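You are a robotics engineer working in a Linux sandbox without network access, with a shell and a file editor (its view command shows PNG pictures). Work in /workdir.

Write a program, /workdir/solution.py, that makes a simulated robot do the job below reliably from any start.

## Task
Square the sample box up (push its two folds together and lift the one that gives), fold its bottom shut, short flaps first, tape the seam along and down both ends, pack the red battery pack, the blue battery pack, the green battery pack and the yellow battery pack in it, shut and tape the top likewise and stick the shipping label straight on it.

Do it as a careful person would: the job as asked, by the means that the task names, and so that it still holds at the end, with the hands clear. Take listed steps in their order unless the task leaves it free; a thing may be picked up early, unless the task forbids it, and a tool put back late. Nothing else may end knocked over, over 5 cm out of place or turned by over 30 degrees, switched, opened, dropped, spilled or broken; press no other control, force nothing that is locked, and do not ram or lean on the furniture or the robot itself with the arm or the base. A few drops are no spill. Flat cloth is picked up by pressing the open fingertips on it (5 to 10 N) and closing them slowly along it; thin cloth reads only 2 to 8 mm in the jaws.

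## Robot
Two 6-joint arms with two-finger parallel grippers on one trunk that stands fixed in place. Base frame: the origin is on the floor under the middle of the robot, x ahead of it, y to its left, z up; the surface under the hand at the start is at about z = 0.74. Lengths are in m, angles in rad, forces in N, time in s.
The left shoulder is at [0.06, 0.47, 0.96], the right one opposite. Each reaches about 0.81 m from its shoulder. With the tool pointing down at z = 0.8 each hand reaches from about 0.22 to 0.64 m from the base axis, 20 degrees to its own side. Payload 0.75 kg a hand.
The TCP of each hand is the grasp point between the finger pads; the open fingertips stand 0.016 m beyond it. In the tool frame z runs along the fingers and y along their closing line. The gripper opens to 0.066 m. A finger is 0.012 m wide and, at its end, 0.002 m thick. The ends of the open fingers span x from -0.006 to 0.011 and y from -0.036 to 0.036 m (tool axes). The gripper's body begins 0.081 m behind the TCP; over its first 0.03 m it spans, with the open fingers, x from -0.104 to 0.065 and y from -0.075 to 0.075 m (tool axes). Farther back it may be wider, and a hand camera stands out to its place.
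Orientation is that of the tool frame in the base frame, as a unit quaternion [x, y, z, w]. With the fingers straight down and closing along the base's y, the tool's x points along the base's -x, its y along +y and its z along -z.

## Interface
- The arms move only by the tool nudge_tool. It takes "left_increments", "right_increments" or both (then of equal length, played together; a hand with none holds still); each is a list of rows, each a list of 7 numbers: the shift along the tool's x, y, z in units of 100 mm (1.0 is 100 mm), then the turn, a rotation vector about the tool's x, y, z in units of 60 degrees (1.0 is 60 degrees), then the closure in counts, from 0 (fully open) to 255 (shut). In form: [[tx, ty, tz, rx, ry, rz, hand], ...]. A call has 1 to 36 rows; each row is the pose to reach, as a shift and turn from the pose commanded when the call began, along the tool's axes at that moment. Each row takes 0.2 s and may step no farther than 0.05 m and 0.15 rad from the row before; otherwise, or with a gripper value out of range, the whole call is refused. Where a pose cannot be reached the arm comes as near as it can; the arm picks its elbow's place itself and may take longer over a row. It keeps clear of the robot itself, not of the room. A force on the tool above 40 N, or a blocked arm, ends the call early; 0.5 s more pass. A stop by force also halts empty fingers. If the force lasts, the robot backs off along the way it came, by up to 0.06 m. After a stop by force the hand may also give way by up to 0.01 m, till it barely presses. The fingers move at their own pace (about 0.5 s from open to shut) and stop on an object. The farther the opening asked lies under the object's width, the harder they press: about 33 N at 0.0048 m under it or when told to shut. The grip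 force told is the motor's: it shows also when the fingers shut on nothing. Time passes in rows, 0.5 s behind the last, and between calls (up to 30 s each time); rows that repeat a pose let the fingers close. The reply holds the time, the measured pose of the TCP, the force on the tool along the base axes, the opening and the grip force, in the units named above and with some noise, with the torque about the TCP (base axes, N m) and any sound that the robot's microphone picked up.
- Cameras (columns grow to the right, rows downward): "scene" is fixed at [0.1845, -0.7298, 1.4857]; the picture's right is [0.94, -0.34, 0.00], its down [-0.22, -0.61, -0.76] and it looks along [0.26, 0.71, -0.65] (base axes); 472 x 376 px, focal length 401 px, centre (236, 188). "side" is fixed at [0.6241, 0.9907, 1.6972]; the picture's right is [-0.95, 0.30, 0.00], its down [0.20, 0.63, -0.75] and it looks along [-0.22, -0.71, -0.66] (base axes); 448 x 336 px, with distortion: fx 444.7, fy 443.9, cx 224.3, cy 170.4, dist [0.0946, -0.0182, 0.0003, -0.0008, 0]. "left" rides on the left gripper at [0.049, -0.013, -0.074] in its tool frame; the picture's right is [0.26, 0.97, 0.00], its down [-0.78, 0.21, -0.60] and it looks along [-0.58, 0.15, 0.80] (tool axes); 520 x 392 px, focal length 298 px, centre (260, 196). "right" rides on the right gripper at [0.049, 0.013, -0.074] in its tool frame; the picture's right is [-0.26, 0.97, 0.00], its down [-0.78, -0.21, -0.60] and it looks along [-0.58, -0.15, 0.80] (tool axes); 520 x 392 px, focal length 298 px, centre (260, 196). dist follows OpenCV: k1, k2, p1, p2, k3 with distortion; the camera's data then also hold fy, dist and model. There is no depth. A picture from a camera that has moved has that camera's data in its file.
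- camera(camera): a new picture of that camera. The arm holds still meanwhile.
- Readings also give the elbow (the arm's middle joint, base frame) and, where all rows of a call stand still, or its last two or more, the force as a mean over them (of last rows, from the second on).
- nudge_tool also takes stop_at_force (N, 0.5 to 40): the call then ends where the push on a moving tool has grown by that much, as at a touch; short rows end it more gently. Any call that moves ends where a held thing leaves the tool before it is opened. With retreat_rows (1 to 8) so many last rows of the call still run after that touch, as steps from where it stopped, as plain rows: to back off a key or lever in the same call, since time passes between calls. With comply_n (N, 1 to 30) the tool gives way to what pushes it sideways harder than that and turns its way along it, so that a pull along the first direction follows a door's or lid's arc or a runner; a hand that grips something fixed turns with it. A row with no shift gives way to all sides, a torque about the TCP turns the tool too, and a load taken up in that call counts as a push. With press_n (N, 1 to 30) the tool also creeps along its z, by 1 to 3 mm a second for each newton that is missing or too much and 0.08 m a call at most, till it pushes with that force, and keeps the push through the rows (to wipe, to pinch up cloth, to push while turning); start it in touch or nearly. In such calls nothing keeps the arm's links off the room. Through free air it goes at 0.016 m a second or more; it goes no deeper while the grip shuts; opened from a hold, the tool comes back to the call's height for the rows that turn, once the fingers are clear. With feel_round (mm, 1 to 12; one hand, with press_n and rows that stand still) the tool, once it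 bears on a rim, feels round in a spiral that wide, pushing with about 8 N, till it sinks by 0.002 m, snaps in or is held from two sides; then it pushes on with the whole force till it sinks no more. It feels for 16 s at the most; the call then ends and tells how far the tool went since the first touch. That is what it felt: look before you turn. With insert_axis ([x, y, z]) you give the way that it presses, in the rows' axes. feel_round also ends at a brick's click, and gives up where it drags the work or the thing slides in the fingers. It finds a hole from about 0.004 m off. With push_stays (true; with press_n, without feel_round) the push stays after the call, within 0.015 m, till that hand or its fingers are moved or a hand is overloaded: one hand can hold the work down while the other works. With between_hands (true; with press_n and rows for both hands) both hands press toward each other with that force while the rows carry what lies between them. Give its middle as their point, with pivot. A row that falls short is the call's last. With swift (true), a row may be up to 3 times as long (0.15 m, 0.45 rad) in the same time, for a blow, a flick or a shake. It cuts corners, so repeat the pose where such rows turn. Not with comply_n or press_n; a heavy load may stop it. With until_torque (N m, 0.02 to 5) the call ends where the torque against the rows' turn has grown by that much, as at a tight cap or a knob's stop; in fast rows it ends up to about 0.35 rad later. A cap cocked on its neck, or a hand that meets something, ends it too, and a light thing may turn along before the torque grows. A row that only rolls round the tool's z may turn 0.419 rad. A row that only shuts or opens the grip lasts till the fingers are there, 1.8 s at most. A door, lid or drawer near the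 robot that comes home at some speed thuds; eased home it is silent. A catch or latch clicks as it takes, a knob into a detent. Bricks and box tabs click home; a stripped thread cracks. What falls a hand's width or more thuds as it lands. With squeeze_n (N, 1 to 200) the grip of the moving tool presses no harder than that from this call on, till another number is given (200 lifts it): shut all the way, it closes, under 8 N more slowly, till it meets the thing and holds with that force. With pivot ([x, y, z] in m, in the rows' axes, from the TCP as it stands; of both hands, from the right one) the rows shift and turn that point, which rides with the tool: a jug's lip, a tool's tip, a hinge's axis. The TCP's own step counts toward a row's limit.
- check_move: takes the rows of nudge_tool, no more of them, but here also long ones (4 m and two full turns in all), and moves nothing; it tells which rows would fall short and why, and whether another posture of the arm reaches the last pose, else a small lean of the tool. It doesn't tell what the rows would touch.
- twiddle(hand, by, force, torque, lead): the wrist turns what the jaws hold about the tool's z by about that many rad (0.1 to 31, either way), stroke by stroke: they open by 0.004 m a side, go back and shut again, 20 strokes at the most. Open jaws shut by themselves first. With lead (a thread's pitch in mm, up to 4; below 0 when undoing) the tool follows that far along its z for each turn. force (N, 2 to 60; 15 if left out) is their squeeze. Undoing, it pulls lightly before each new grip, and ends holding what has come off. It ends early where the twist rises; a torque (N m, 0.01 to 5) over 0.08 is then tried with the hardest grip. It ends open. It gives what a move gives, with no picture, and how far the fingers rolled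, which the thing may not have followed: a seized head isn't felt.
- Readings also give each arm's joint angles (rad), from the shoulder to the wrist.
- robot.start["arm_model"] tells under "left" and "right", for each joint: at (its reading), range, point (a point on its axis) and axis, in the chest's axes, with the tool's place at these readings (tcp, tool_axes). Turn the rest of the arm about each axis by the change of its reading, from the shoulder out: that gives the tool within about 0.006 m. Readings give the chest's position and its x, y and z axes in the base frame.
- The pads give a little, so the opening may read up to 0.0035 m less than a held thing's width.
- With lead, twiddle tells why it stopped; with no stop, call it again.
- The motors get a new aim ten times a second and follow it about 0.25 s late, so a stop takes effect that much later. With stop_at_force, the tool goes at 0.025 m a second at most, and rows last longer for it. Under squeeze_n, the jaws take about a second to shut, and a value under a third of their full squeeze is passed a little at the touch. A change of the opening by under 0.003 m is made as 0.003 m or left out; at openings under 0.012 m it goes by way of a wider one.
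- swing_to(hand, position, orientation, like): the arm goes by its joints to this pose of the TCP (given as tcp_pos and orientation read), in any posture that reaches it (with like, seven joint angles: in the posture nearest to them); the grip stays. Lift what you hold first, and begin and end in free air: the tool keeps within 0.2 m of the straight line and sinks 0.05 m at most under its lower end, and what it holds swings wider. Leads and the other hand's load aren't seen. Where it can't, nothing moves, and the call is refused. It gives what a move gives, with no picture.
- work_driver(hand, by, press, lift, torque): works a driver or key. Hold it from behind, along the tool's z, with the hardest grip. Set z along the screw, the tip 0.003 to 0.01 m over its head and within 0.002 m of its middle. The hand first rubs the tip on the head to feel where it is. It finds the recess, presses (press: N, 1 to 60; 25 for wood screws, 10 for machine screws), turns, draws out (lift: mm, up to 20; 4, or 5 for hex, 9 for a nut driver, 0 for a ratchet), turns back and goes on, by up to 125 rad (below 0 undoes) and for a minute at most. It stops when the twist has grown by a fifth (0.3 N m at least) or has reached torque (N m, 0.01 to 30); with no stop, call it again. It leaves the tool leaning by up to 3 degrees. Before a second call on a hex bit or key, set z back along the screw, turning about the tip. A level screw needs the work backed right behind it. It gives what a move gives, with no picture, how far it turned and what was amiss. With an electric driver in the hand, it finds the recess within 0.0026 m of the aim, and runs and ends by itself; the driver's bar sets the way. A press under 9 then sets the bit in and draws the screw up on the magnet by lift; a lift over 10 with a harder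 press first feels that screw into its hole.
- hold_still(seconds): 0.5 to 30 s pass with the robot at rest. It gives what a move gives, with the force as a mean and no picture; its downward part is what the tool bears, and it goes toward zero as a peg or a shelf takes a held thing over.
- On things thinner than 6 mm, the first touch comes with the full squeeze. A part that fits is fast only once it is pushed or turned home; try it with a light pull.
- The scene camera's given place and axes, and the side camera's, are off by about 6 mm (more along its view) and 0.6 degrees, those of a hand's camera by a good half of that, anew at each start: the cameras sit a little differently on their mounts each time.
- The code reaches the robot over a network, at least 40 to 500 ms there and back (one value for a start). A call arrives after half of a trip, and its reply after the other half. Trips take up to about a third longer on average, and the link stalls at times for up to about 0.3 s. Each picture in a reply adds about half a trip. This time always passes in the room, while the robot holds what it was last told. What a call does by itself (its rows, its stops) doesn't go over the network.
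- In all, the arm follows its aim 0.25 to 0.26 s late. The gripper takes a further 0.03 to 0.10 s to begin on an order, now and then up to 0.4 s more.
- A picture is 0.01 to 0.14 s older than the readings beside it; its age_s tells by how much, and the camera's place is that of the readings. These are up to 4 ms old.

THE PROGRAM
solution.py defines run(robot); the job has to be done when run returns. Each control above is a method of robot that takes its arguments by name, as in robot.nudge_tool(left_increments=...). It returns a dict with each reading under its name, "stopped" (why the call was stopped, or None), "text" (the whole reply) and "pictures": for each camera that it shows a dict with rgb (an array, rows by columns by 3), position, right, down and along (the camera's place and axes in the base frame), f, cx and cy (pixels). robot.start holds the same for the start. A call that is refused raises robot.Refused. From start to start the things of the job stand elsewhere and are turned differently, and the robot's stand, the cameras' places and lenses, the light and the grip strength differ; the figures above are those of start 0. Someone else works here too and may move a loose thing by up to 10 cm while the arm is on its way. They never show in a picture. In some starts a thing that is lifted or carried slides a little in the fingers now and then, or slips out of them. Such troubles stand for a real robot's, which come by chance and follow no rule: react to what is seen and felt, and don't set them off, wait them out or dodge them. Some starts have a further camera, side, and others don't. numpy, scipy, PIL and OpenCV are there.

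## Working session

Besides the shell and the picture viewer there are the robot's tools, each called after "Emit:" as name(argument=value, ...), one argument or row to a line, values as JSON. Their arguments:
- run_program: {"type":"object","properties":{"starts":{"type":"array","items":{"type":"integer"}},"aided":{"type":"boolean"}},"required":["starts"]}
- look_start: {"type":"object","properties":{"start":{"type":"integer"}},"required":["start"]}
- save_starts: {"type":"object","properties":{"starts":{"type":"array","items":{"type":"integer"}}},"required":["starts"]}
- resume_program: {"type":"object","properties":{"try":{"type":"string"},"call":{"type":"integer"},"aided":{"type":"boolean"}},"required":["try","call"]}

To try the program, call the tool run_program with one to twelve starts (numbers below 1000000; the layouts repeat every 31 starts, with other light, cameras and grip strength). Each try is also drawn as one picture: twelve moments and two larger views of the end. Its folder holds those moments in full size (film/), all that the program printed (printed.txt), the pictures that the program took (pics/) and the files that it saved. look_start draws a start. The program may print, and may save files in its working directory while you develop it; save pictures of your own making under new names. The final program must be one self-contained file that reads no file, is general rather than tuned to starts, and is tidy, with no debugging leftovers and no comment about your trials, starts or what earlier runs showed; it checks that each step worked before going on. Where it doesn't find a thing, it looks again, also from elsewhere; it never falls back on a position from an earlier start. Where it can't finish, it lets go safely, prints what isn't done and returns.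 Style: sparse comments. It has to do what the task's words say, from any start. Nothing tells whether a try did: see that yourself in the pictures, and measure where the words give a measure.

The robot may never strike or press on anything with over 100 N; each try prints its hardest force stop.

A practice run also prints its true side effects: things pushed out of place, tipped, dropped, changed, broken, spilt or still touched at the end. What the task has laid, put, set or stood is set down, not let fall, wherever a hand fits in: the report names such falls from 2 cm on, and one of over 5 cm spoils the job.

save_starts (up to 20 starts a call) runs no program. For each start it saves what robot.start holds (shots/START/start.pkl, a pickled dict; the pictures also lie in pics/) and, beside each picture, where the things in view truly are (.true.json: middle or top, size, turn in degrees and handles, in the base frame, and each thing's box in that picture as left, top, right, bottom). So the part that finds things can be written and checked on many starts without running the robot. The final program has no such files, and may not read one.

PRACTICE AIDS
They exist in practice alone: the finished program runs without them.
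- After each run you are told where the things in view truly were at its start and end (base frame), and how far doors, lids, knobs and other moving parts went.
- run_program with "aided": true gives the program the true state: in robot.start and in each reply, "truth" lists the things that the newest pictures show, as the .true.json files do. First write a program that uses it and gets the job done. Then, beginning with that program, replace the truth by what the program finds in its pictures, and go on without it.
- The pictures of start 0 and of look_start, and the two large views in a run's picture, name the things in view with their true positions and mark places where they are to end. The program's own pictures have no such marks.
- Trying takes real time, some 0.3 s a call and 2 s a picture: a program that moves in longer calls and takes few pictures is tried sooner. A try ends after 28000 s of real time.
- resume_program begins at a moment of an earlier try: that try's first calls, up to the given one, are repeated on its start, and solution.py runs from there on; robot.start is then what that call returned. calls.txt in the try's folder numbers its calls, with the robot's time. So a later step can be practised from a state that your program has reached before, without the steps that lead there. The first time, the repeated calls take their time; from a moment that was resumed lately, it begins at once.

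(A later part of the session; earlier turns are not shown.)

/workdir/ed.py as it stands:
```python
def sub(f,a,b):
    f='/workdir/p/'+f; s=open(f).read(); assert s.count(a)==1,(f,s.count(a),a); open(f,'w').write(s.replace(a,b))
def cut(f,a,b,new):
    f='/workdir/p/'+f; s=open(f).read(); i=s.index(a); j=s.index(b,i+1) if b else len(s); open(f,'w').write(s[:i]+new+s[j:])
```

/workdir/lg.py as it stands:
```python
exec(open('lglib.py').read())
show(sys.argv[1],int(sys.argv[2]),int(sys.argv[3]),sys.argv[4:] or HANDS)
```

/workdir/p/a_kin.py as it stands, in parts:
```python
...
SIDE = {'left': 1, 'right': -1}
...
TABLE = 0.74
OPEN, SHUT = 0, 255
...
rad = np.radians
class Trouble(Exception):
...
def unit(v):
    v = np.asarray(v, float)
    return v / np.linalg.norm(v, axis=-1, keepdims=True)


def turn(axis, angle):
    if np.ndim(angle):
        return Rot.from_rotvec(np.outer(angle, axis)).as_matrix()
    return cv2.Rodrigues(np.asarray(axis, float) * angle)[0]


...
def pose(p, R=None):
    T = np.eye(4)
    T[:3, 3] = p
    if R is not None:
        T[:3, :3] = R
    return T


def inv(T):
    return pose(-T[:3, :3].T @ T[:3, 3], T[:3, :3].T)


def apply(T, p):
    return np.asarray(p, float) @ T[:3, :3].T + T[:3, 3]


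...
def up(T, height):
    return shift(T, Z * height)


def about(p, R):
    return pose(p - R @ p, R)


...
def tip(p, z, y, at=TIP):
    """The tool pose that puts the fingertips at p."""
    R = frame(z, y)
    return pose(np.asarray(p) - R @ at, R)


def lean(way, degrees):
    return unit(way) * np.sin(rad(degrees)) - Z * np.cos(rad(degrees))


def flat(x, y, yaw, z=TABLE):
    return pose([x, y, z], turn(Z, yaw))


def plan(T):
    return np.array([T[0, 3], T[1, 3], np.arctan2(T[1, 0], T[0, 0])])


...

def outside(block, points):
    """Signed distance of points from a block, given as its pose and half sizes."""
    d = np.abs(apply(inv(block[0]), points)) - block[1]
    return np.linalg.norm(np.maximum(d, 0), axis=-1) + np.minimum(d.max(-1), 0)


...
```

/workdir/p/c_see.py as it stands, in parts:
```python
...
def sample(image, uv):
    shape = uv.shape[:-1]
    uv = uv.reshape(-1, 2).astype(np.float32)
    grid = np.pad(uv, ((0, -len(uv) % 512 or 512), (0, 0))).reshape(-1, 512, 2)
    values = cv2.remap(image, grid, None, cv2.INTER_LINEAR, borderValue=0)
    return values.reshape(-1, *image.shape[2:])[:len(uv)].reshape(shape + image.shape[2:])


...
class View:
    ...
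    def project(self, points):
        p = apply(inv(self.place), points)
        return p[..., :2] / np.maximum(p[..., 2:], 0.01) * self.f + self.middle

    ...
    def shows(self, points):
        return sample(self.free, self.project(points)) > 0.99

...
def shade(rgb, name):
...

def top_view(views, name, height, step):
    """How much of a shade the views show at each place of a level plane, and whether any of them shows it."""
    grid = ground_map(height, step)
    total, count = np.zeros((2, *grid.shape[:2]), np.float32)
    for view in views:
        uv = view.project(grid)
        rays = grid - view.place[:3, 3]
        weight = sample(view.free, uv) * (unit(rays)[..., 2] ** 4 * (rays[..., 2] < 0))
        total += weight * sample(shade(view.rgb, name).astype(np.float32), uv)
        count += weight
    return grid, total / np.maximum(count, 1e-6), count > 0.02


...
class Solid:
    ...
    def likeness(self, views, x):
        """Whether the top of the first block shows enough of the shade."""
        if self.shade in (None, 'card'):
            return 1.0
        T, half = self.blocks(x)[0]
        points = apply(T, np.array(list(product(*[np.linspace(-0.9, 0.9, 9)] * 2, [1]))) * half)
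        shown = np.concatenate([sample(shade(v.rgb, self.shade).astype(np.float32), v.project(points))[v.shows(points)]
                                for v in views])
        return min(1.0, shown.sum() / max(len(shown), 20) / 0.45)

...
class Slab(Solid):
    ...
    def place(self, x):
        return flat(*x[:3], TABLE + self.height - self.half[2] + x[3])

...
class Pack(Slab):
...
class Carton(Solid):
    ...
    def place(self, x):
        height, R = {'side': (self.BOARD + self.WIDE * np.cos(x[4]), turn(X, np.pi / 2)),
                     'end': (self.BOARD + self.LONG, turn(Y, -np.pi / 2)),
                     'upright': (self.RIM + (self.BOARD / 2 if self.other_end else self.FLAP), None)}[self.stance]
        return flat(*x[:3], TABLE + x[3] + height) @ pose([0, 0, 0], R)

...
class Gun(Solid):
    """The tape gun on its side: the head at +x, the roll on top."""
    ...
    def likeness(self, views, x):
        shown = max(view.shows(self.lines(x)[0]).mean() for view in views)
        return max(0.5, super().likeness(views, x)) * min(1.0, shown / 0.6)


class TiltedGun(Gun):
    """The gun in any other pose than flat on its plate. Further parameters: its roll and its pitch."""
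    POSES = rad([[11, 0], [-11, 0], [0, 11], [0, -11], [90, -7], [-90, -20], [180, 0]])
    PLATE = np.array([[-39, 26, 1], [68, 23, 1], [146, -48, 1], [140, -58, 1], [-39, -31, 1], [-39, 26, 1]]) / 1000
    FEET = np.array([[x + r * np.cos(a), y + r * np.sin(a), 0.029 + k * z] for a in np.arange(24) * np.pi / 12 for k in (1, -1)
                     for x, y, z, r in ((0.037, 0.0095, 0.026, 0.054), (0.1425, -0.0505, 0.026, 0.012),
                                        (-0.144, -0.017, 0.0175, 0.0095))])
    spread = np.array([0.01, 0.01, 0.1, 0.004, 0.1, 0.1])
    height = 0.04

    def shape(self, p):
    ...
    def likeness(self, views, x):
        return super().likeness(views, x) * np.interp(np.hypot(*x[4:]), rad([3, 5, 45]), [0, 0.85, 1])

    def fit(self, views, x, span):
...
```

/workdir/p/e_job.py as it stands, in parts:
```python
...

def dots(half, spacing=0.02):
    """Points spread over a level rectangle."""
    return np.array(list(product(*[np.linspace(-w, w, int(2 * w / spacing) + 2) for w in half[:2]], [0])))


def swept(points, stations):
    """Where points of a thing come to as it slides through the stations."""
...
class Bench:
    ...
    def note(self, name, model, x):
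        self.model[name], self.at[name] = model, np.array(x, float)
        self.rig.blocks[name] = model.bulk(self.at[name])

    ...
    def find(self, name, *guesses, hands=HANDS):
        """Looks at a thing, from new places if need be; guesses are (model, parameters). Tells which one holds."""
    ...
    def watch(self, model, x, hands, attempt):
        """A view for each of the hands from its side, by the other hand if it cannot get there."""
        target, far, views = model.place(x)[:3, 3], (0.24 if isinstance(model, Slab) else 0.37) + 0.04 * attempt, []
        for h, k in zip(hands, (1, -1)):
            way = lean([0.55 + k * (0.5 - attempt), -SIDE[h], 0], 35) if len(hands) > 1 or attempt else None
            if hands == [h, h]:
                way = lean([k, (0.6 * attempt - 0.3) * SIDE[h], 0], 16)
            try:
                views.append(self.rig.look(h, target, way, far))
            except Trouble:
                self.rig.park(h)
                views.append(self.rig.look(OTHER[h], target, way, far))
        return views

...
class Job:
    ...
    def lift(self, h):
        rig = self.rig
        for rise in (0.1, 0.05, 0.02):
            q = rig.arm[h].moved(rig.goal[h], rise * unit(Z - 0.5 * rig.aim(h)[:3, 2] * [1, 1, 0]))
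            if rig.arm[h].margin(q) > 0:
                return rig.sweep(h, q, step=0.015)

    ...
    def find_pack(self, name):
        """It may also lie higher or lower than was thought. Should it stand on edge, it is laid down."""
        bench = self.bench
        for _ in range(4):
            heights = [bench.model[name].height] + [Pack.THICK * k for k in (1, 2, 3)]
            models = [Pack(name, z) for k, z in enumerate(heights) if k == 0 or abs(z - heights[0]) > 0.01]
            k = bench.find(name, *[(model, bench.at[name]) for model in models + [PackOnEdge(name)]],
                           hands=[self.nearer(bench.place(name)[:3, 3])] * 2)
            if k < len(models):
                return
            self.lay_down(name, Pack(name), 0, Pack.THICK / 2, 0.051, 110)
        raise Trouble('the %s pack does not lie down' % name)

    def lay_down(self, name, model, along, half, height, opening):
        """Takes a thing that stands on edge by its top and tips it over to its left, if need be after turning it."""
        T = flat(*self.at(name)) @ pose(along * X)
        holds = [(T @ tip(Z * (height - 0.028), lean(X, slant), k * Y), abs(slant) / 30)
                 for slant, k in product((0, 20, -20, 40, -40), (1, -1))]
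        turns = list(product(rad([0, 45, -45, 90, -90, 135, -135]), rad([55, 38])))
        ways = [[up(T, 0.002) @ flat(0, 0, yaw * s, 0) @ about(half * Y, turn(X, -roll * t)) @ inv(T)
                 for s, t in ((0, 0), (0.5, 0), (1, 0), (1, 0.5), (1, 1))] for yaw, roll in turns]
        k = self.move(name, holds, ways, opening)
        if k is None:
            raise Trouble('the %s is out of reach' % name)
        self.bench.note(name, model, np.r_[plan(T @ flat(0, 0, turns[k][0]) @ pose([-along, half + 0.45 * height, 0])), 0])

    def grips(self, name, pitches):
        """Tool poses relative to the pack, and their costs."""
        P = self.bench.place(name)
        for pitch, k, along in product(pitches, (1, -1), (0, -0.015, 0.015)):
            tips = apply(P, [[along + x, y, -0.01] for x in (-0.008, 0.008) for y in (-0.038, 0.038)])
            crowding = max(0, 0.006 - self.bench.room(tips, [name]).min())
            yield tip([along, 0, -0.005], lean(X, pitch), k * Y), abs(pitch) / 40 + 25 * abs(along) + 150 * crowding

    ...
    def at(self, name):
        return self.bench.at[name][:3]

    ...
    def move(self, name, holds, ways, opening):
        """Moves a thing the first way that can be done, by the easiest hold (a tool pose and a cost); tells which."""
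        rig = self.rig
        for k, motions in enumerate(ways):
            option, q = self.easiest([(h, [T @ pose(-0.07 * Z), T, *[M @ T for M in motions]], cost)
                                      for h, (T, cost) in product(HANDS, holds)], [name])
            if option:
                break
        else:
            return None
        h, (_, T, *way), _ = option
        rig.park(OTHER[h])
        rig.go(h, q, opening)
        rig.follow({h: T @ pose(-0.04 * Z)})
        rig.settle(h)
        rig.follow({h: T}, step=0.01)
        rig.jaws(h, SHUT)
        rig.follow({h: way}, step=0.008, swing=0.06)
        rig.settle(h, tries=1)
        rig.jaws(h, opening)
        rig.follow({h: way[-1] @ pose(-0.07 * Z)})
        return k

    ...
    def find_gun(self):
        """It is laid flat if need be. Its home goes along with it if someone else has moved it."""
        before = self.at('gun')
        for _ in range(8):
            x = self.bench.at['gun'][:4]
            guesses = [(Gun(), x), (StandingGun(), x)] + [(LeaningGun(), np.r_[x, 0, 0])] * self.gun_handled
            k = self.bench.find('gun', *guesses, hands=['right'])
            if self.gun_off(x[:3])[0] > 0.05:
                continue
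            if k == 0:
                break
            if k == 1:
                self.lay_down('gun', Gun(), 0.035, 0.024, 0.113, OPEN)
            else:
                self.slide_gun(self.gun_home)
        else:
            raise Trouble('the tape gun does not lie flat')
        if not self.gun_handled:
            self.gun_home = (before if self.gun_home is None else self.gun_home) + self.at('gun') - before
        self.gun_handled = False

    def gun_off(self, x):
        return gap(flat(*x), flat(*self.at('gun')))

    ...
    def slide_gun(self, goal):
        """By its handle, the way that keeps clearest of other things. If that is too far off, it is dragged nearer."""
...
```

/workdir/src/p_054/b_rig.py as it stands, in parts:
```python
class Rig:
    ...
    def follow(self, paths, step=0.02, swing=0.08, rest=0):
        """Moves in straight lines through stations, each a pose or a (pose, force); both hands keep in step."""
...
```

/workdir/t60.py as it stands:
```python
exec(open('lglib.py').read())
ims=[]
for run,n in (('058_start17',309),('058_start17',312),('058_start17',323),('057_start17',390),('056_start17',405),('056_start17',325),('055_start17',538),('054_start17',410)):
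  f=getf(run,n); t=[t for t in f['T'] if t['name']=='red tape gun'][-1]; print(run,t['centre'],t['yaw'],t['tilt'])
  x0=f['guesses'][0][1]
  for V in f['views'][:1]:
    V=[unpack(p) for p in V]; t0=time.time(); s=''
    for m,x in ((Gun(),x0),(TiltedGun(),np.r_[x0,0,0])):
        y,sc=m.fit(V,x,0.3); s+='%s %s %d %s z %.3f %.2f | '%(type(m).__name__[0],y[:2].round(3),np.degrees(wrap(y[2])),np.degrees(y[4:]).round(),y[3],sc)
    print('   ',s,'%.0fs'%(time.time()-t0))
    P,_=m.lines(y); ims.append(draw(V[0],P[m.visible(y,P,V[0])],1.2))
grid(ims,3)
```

View /workdir/v/a.png

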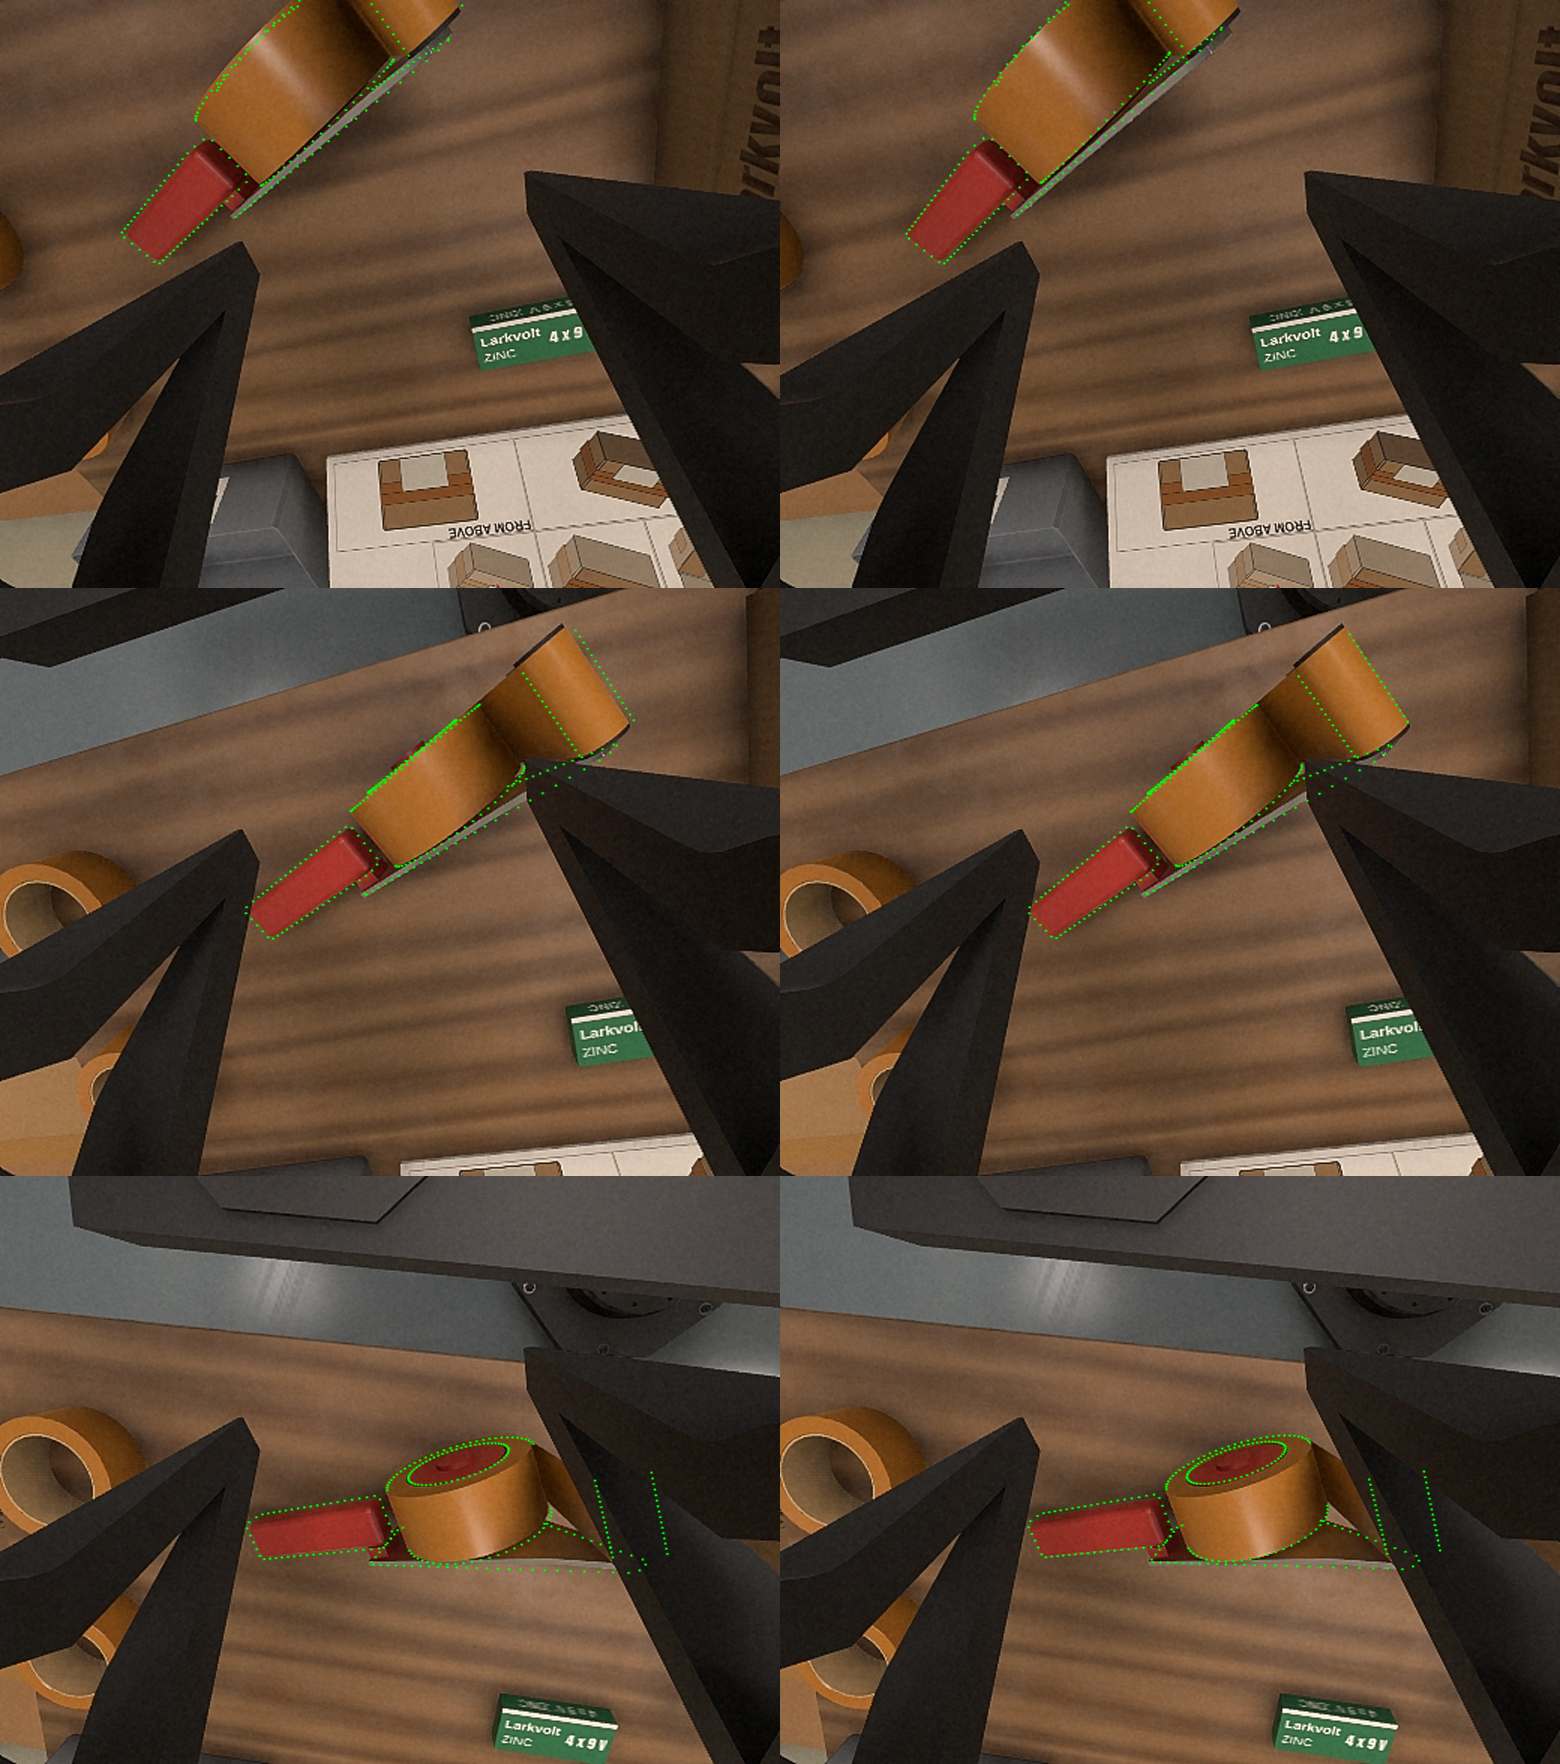

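```bash
cd /workdir; cat > e.py <<'EOF'
from ed import *
sub('e_job.py','''def dots(half, spacing=0.02):
    """Points spread over a level rectangle."""
    return np.array(list(product(*[np.linspace(-w, w, int(2 * w / spacing) + 2) for w in half[:2]], [0])))


''','')
sub('a_kin.py','''def outside(block, points):''','''def dots(half, spacing=0.02):
    """Points spread over a level rectangle."""
    return np.array(list(product(*[np.linspace(-w, w, int(2 * w / spacing) + 2) for w in half[:2]], [0])))


def outside(block, points):''')
sub('c_see.py','''def top_view(views''','''def shaded(views, name, points):
    """Whether the points have the shade, wherever the views show them."""
    return np.concatenate([[]] + [sample(shade(v.rgb, name).astype(np.float32), v.project(points))[v.shows(points)] for v in views])


def top_view(views''')
cut('c_see.py','''        points = apply(T, np.array(list(product(*[np.linspace(-0.9, 0.9, 9)] * 2, [1]))) * half)''','''        return min(1.0, shown.sum()''','''        shown = shaded(views, self.shade, apply(T, (dots((0.9, 0.9), 0.25) + Z) * half))
''')
sub('c_see.py','''        return super().likeness(views, x) * np.interp(np.hypot(*x[4:]), rad([3, 5, 45]), [0, 0.85, 1])
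''','''        """The red hub tells the sides apart."""
        T = self.place(x)
        hub = apply(T, self.ROLL + 0.026 * Z + dots((0.02, 0.02), 0.01))
        red = shaded([v for v in views if unit(v.place[:3, 3] - hub[0]) @ T[:3, 2] > 0.2], 'red', hub)
        tilted = np.interp(np.hypot(*x[4:]), rad([3, 5, 45]), [0, 0.85, 1])
        return super().likeness(views, x) * tilted * min(1.0, (red.sum() + 2) / (len(red) + 2) / 0.7)
''')
sub('c_see.py','[90, -7], [-90, -20], [180, 0]','[90, -7], [-90, -21], [180, 0]')
sub('e_job.py','''                way = lean([k, (0.6 * attempt - 0.3) * SIDE[h], 0], 16)
''','''                way = lean([k, (0.6 * attempt - 0.3) * SIDE[h], 0], 16)
                if isinstance(model, Gun):
                    way = lean(k * turn(Z, x[2] + 0.6 * attempt) @ Y, 30)
''')
cut('e_job.py','    def lay_down(self','    def grips(','''    def lay_down(self, name, model, T, half, height, rolls, opening):
        """Grips a thing over T at the height and tips it over its edge, half to the left, if need be after turning it."""
        def motion(yaw, roll):
            return up(T, 0.002) @ flat(0, 0, rad(yaw), 0) @ about(half * Y, turn(X, -rad(roll))) @ inv(T)

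        holds = [(T @ tip(Z * height, lean(X, slant), k * Y), abs(slant) / 30)
                 for slant, k in product((0, 20, -20, 40, -40), (1, -1))]
        turns = list(product((0, 45, -45, 90, -90, 135, -135), rolls))
        k = self.move(name, holds, [[motion(yaw * t, 0) for t in (0, 0.5, 1)] + [motion(yaw, roll * t / 3) for t in (1, 2, 3)]
                                    for yaw, roll in turns], opening)
        if k is None:
            raise Trouble('the %s is out of reach' % name)
        self.bench.note(name, model, np.r_[plan(motion(turns[k][0], 90) @ self.bench.place(name)), 0])

''')
sub('e_job.py','''self.lay_down(name, Pack(name), 0, Pack.THICK / 2, 0.051, 110)''','''self.lay_down(name, Pack(name), flat(*self.at(name)), Pack.THICK / 2, 0.023, (55, 38), 110)''')
cut('e_job.py','''        for _ in range(8):
            x = self.bench.at['gun'][:4]''','''        else:
            raise Trouble('the tape gun does not lie flat')''','''        for count in range(10):
            x = self.bench.at['gun'][:4]
            guesses = [(Gun(), x)] + [(TiltedGun(), np.r_[x, 0, 0])] * self.gun_handled
            tilted = self.bench.find('gun', *guesses, hands=['right'] * (1 + (count > 0)))
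            if self.gun_off(x[:3])[0] < 0.05:
                if not tilted:
                    break
                if count:
                    self.right_gun()
''')
sub('e_job.py','''    def gun_off(self, x):''','''    def right_gun(self):
        """Off what it leans on, from its edge on to its plate, or from its hub on to its edge."""
        G, (_, _, yaw, _, roll, _) = self.bench.place('gun'), self.bench.at['gun']
        if np.cos(roll) > 0.7:
            self.slide_gun(self.gun_home)
        elif np.cos(roll) > -0.7:
            x, y, z = apply(G, Gun.ROLL)
            self.lay_down('gun', Gun(), flat(x, y, yaw + np.pi * (roll < 0)), 0.026, z - TABLE + 0.026, (55, 38), OPEN)
        else:
            x, y, z = apply(G, Gun.HANDLE[0][:3, 3] + 0.025 * X)
            self.lay_down('gun', Gun(), flat(x, y, yaw + np.pi), 0.08, z - TABLE - 0.017, (85, 72), 50)

    def gun_off(self, x):''')
EOF
python3 e.py; python3 t60.py; ./mk.sh "$(cat exp.py)
CFG.update(fix=False,strict=False,resume=['054_start17'],ck=('054_start17',9),do='lost(job,spy,[0.4456,-0.3245,0.09,0]); drop_test(job,spy,[(\"out\",0.5),(\"out\",0.7),(\"back\",0.5),(\"back\",0.3)])')"
```

```text
058_start17 [0.342, -0.386, 0.789] 115.0 90
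    G [ 0.351 -0.416] -61 [] z -0.000 0.12 | T [ 0.34  -0.382] 116 [92. -7.] z 0.000 0.70 |  15s
058_start17 [0.342, -0.386, 0.789] 115.0 90
    G [ 0.354 -0.398] -55 [] z -0.000 0.07 | T [ 0.343 -0.383] 115 [88. -7.] z -0.002 0.67 |  15s
058_start17 [0.297, -0.418, 0.79] 136.0 139
    G [ 0.34 -0.46] -81 [] z -0.000 0.08 | T [ 0.314 -0.396] 131 [185.  -7.] z 0.002 0.34 |  17s
057_start17 [0.342, -0.386, 0.789] 115.0 90
    G [ 0.358 -0.409] -64 [] z -0.000 0.15 | T [ 0.34  -0.381] 117 [86. -6.] z -0.002 0.41 |  16s
056_start17 [0.251, -0.501, 0.79] 124.0 97
    G [ 0.233 -0.581] 36 [] z 0.000 0.11 | T [ 0.168 -0.483] 164 [181.  -3.] z -0.001 0.11 |  16s
056_start17 [0.289, -0.421, 0.789] 133.0 90
    G [ 0.331 -0.44 ] -51 [] z -0.000 0.07 | T [ 0.421 -0.571] -47 [180.   1.] z 0.000 0.31 |  16s
055_start17 [0.416, -0.247, 0.775] 34.0 13
    G [ 0.42  -0.243] 40 [] z -0.000 0.22 | T [ 0.416 -0.242] 34 [-10.  -3.] z -0.004 0.68 |  18s
054_start17 [0.659, -0.206, 0.774] 91.0 9
    G [ 0.664 -0.196] 92 [] z -0.000 0.21 | T [ 0.675 -0.251] -91 [181.  -2.] z 0.001 0.49 |  16s
```

Emit:
resume_program(
  try="054_start17",
  call=336,
  aided=true,
)

```text
start 17: the program ran to its end; ended at 751 s after 21 calls; force stops 0; side effects: order gun is still touched; picture: runs/059_start17/film.png
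truly, at the start (base frame, m): sample box middle [0.409, -0.066, 0.742], turned -87.0 degrees; battery pack middle [0.412, 0.116, 0.75], turned -28.0 degrees; sample box inside top [0.37, -0.068, 0.818], turned -87.0 degrees; battery pack middle [0.297, 0.239, 0.75], turned -73.0 degrees; battery pack middle [0.619, -0.056, 0.75], turned 66.0 degrees; battery pack middle [0.525, 0.123, 0.75], turned 87.0 degrees; shipping label middle [0.634, 0.095, 0.815], turned -88.0 degrees; sample box back bottom flap middle [0.333, -0.22, 0.751], turned to 0.0 degrees (shut 90.0, open 0.0); sample box front bottom flap middle [0.325, -0.07, 0.742], turned to 0.0 degrees (shut 90.0, open 0.0); sample box left bottom flap middle [0.328, -0.035, 0.748], turned to 0.0 degrees (shut 90.0, open 0.0); sample box back wall middle [0.416, -0.216, 0.751], turned to 178.0 degrees (shut 90.0, open 0.0); sample box right bottom flap middle [0.338, -0.255, 0.744], turned to -0.0 degrees (shut 90.0, open 0.0); sample box left wall middle [0.407, -0.031, 0.748], turned to 2.0 degrees (shut 90.0, open 0.0); clipboard middle [0.5, 0.325, 0.746], turned -88.0 degrees; sample box right wall middle [0.418, -0.251, 0.744], turned to 2.0 degrees (shut 90.0, open 0.0); sample box left top flap middle [0.487, -0.027, 0.748], turned to 0.0 degrees (shut 90.0, open 0.0)
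truly, at the end (base frame, m): sample box middle [0.364, -0.123, 0.861], turned -1.0 degrees; battery pack middle [0.514, 0.196, 0.75], turned 0.0 degrees; battery pack middle [0.297, 0.239, 0.75], turned -73.0 degrees; battery pack middle [0.573, -0.227, 0.75], turned 90.0 degrees; battery pack middle [0.309, 0.357, 0.75], turned -2.0 degrees; shipping label middle [0.634, 0.095, 0.815], turned -88.0 degrees; red tape gun middle [0.385, -0.365, 0.786], turned 98.0 degrees; sample box front top flap middle [0.364, -0.122, 0.778], turned to 1.5 degrees (shut 90.0, open 0.0); sample box front bottom flap middle [0.364, -0.095, 0.933], turned to 47.3 degrees (shut 90.0, open 0.0); sample box right top flap middle [0.48, -0.048, 0.782], turned to -0.0 degrees (shut 90.0, open 0.0); sample box right wall middle [0.48, -0.047, 0.861], turned to 87.7 degrees (shut 90.0, open 0.0); sample box right bottom flap middle [0.442, -0.046, 0.903], turned to 90.9 degrees (shut 90.0, open 0.0); sample box left bottom flap middle [0.294, -0.046, 0.903], turned to 90.3 degrees (shut 90.0, open 0.0); sample box left top flap middle [0.256, -0.044, 0.782], turned to 0.0 degrees (shut 90.0, open 0.0); sample box left wall middle [0.256, -0.044, 0.861], turned to 87.7 degrees (shut 90.0, open 0.0); sample box back bottom flap middle [0.371, 0.002, 0.933], turned to 47.8 degrees (shut 90.0, open 0.0)
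truly, parts that move: sample box back bottom flap turns from 90 (shut) to 0 (open) degrees: 0 at the start, 0 to 47.8 on the way, 47.8 at the end; sample box front bottom flap turns from 90 (shut) to 0 (open) degrees: 0 at the start, 0 to 47.3 on the way, 47.3 at the end; sample box left bottom flap turns from 90 (shut) to 0 (open) degrees: 0 at the start, 0 to 90.3 on the way, 90.3 at the end; sample box back wall turns from 90 (shut) to 0 (open) degrees: 178 at the start, 92.3 to 178 on the way, 92.3 at the end; sample box right bottom flap turns from 90 (shut) to 0 (open) degrees: -0 at the start, -0 to 90.9 on the way, 90.9 at the end; sample box left wall turns from 90 (shut) to 0 (open) degrees: 2 at the start, 2 to 87.7 on the way, 87.7 at the end; sample box right wall turns from 90 (shut) to 0 (open) degrees: 2 at the start, 2 to 87.7 on the way, 87.7 at the end; sample box left top flap turns from 90 (shut) to 0 (open) degrees: 0 at the start, 0 to 0 on the way, 0 at the end
[]
FAILED Trouble('the right hand cannot reach [ 0.45 -0.28  0.86]') [('<module>', 1), ('lost', 2474), ('stow_gun', 2075), ('find_gun', 1952), ('right_gun', 1966), ('lay_down', 1310), ('move', 1584), ('f
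```

```bash
cd /workdir; cut -c1-180 runs/059_start17/out.txt | grep -v "near gun\| box k"
```

```text
resumed /workdir/runs/054_start17/ck09.pkl 664.2 664.2
  [309] gun k=1 looks=1 share 0.76 at 341.0 -382.8 116.0 0.3 91.2 -7.3 | err -1.2 -0.2 0.6 -19.7 0.0 0.0
  [315] gun k=1 looks=1 share 0.61 at 342.6 -382.9 116.8 -1.1 -89.9 -21.0 | err 0.5 -0.4 1.4 -21.1 0.0 0.0
FAILED Trouble('the right hand cannot reach [ 0.45 -0.28  0.86]') [('<module>', 1), ('lost', 2474), ('stow_gun', 2075), ('find_gun', 1952), ('right_gun', 1966), ('lay_down', 1310),
```

```bash
cd /workdir; cat > e.py <<'EOF'
from ed import *
sub('e_job.py','''[T @ pose(-0.07 * Z), T, *[M @ T for M in motions]], cost)''','''[T @ back, T, *[M @ T for M in motions], motions[-1] @ T @ back], cost)''')
sub('e_job.py','''        rig = self.rig
        for k, motions in enumerate(ways):''','''        rig, back = self.rig, pose(-0.07 * Z)
        for k, motions in enumerate(ways):''')
sub('e_job.py','''        h, (_, T, *way), _ = option''','''        h, (_, T, *way, away), _ = option''')
sub('e_job.py','''        rig.follow({h: way[-1] @ pose(-0.07 * Z)})''','''        rig.follow({h: away})''')
EOF
python3 e.py; ./mk.sh "$(cat exp.py)
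CFG.update(fix=False,strict=False,resume=['054_start17'],ck=('054_start17',9),do='lost(job,spy,[0.4456,-0.3245,0.09,0]); drop_test(job,spy,[(\"out\",0.5),(\"out\",0.7),(\"back\",0.5),(\"back\",0.3)])')"
```

```text
(no output)
```

Emit:
resume_program(
  try="054_start17",
  call=336,
  aided=true,
)

```text
start 17: the program ran to its end; ended at 1188 s after 170 calls; force stops 1, the hardest at 49 N; side effects: order gun is still touched; picture: runs/060_start17/film.png
truly, at the start (base frame, m): sample box middle [0.409, -0.066, 0.742], turned -87.0 degrees; battery pack middle [0.412, 0.116, 0.75], turned -28.0 degrees; sample box inside top [0.37, -0.068, 0.818], turned -87.0 degrees; battery pack middle [0.297, 0.239, 0.75], turned -73.0 degrees; battery pack middle [0.619, -0.056, 0.75], turned 66.0 degrees; battery pack middle [0.525, 0.123, 0.75], turned 87.0 degrees; shipping label middle [0.634, 0.095, 0.815], turned -88.0 degrees; sample box back bottom flap middle [0.333, -0.22, 0.751], turned to 0.0 degrees (shut 90.0, open 0.0); sample box front bottom flap middle [0.325, -0.07, 0.742], turned to 0.0 degrees (shut 90.0, open 0.0); sample box left bottom flap middle [0.328, -0.035, 0.748], turned to 0.0 degrees (shut 90.0, open 0.0); sample box back wall middle [0.416, -0.216, 0.751], turned to 178.0 degrees (shut 90.0, open 0.0); sample box right bottom flap middle [0.338, -0.255, 0.744], turned to -0.0 degrees (shut 90.0, open 0.0); sample box left wall middle [0.407, -0.031, 0.748], turned to 2.0 degrees (shut 90.0, open 0.0); clipboard middle [0.5, 0.325, 0.746], turned -88.0 degrees; sample box right wall middle [0.418, -0.251, 0.744], turned to 2.0 degrees (shut 90.0, open 0.0); sample box left top flap middle [0.487, -0.027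, 0.748], turned to 0.0 degrees (shut 90.0, open 0.0)
truly, at the end (base frame, m): sample box middle [0.364, -0.123, 0.861], turned -1.0 degrees; battery pack middle [0.514, 0.196, 0.75], turned 0.0 degrees; battery pack middle [0.297, 0.239, 0.75], turned -73.0 degrees; battery pack middle [0.606, -0.226, 0.75], turned 108.0 degrees; battery pack middle [0.309, 0.357, 0.75], turned -2.0 degrees; shipping label middle [0.634, 0.095, 0.815], turned -88.0 degrees; red tape gun middle [0.382, -0.486, 0.767], turned 141.0 degrees; spare tape roll middle [0.36, -0.685, 0.764], turned 90.0 degrees; spare tape roll middle [0.54, -0.69, 0.764], turned 90.0 degrees; sample box front top flap middle [0.364, -0.122, 0.778], turned to 1.5 degrees (shut 90.0, open 0.0); returns tote middle [0.785, -0.625, 0.785], turned -90.0 degrees; clipboard middle [0.5, 0.325, 0.746], turned -88.0 degrees; sample box back bottom flap middle [0.371, 0.002, 0.933], turned to 47.8 degrees (shut 90.0, open 0.0); sample box back wall middle [0.372, 0.031, 0.861], turned to 92.3 degrees (shut 90.0, open 0.0); sample box front bottom flap middle [0.364, -0.095, 0.933], turned to 47.3 degrees (shut 90.0, open 0.0)
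truly, parts that move: sample box back bottom flap turns from 90 (shut) to 0 (open) degrees: 0 at the start, 0 to 47.8 on the way, 47.8 at the end; sample box front bottom flap turns from 90 (shut) to 0 (open) degrees: 0 at the start, 0 to 47.3 on the way, 47.3 at the end; sample box left bottom flap turns from 90 (shut) to 0 (open) degrees: 0 at the start, 0 to 90.3 on the way, 90.3 at the end; sample box back wall turns from 90 (shut) to 0 (open) degrees: 178 at the start, 92.3 to 178 on the way, 92.3 at the end; sample box right bottom flap turns from 90 (shut) to 0 (open) degrees: -0 at the start, -0 to 90.9 on the way, 90.9 at the end; sample box left wall turns from 90 (shut) to 0 (open) degrees: 2 at the start, 2 to 87.7 on the way, 87.7 at the end; sample box right wall turns from 90 (shut) to 0 (open) degrees: 2 at the start, 2 to 87.7 on the way, 87.7 at the end; sample box left top flap turns from 90 (shut) to 0 (open) degrees: 0 at the start, 0 to 0 on the way, 0 at the end
[]
FAILED Trouble('stopped in row 1 (right hand): the force on the tool passed its limit at 49 N (the readings are from after the stop); the commanded pose is now the measured one') [('<module>', 1), ('d
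```

```bash
cd /workdir; cut -c1-180 runs/060_start17/out.txt | grep -v "near gun\| box k"
```

```text
resumed /workdir/runs/054_start17/ck09.pkl 664.2 664.2
  [309] gun k=1 looks=1 share 0.79 at 337.2 -377.2 116.6 -0.2 92.6 -5.9 | err -4.9 5.3 1.2 -20.2 0.0 0.0
  [315] gun k=1 looks=1 share 0.65 at 342.6 -383.1 116.7 -1.2 -89.7 -21.0 | err 0.5 -0.6 1.3 -21.2 0.0 0.0
  [331] gun k=0 looks=1 share 0.87 at 448.6 -348.3 93.9 0.6 | err 0.7 -0.5 0.5 0.6
  [347] gun k=0 looks=1 share 0.91 at 516.4 -469.6 5.9 -0.2 | err 0.7 -0.2 0.5 -0.2
DROP s [{'centre': [0.515, -0.474, 0.769], 'yaw': 5.0, 'tilt': 0, 'foot_top_z': [0.74, 0.798], 'handles': [[0.424, -0.5, 0.769]]}]
  [353] gun k=0 looks=1 share 0.94 at 516.5 -469.7 5.9 -0.2 | err 0.8 -0.4 0.6 -0.2
from out 0.5 [ 0.44 -0.28  0.98] head [-0.4  0.9  0. ] side [-0.7 -0.3  0.7]
DROP 0 [{'centre': [0.371, -0.481, 0.767], 'yaw': 141.0, 'tilt': 176, 'foot_top_z': [0.727, 0.808], 'handles': [[0.433, -0.554, 0.761]]}]
  [456] gun k=1 looks=3 share 0.73 at 372.2 -479.1 140.4 -3.2 177.0 -3.6 | err 0.4 -1.8 -1.0 -1.2 0.0 0.0
  [468] gun k=1 looks=2 share 0.65 at 372.5 -478.3 140.8 -1.2 178.8 -3.4 | err 0.7 -0.9 -0.6 0.8 0.0 0.0
   [472] ['<module>:1', 'drop_test:2469'] stopped in row 1 (right hand): the force on the tool passed its limit at 49 N (the readings are from after the stop); the commanded pose i
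FAILED Trouble('stopped in row 1 (right hand): the force on the tool passed its limit at 49 N (the readings are from after the stop); the commanded pose is now the measured one') [
```

```bash
cd /workdir; ls p src | head -50; wc -l p/*.py; cp -r p src/p_060; CK=054_start17 python3 lg.py 060_start17 466 474 | cut -c1-220 | head -40
```

```text
p:
a_kin.py
b_rig.py
c_see.py
d_cal.py
dense.py
dev.py
e_job.py
x1.py
z_run.py

src:
box.py
dev.py
e1.py
e10.py
e11.py
e12.py
e13.py
e14.py
e15.py
e16.py
e17.py
e18.py
e19.py
e2.py
e20.py
e21.py
e22.py
e23.py
e24.py
e25.py
e26.py
e27.py
e28.py
e29.py
e3.py
e30.py
e31.py
e32.py
e33.py
e34.py
e35.py
e4.py
e5.py
e6.py
e7.py
e8.py
e9.py
kin.py
   250 p/a_kin.py
   264 p/b_rig.py
   462 p/c_see.py
   128 p/d_cal.py
    35 p/dense.py
   170 p/dev.py
  1174 p/e_job.py
    32 p/x1.py
    15 p/z_run.py
  2530 total
466 <module>:1,drop_test:2469 | r at [358 -600 1076] miss [0 -1 0] rot [0 0 0] push [0 0 0] F [2 0 0] w 66.0  
467 <module>:1,drop_test:2469 | r at [357 -601 1076] miss [-1 -2 0] rot [0 0 0] push [0 0 0] F [3 -1 1] w 66.0  
469 <module>:1,drop_test:2469 | l at [306 387 1097] miss [-2 2 0] rot [0 0 0] push [0 0 0] F [1 -1 0] w 66.0  
470 <module>:1,drop_test:2469 | r at [375 -507 800] miss [-2 -3 2] rot [0 0 0] push [0 0 0] F [0 0 1] w 53.1  
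471 <module>:1,drop_test:2469 | r at [406 -518 795] miss [15 -2 20] rot [0 -4 0] push [0 0 0] F [-3 -1 30] w 53.1  
472 <module>:1,drop_test:2469 | r at [409 -518 796] miss [17 -2 21] rot [0 -5 0] push [0 0 0] F [0 1 2] w 53.1 stopped in row 1 (right hand): the force on the tool passed its limit at 49 N (the readings are from after th
```

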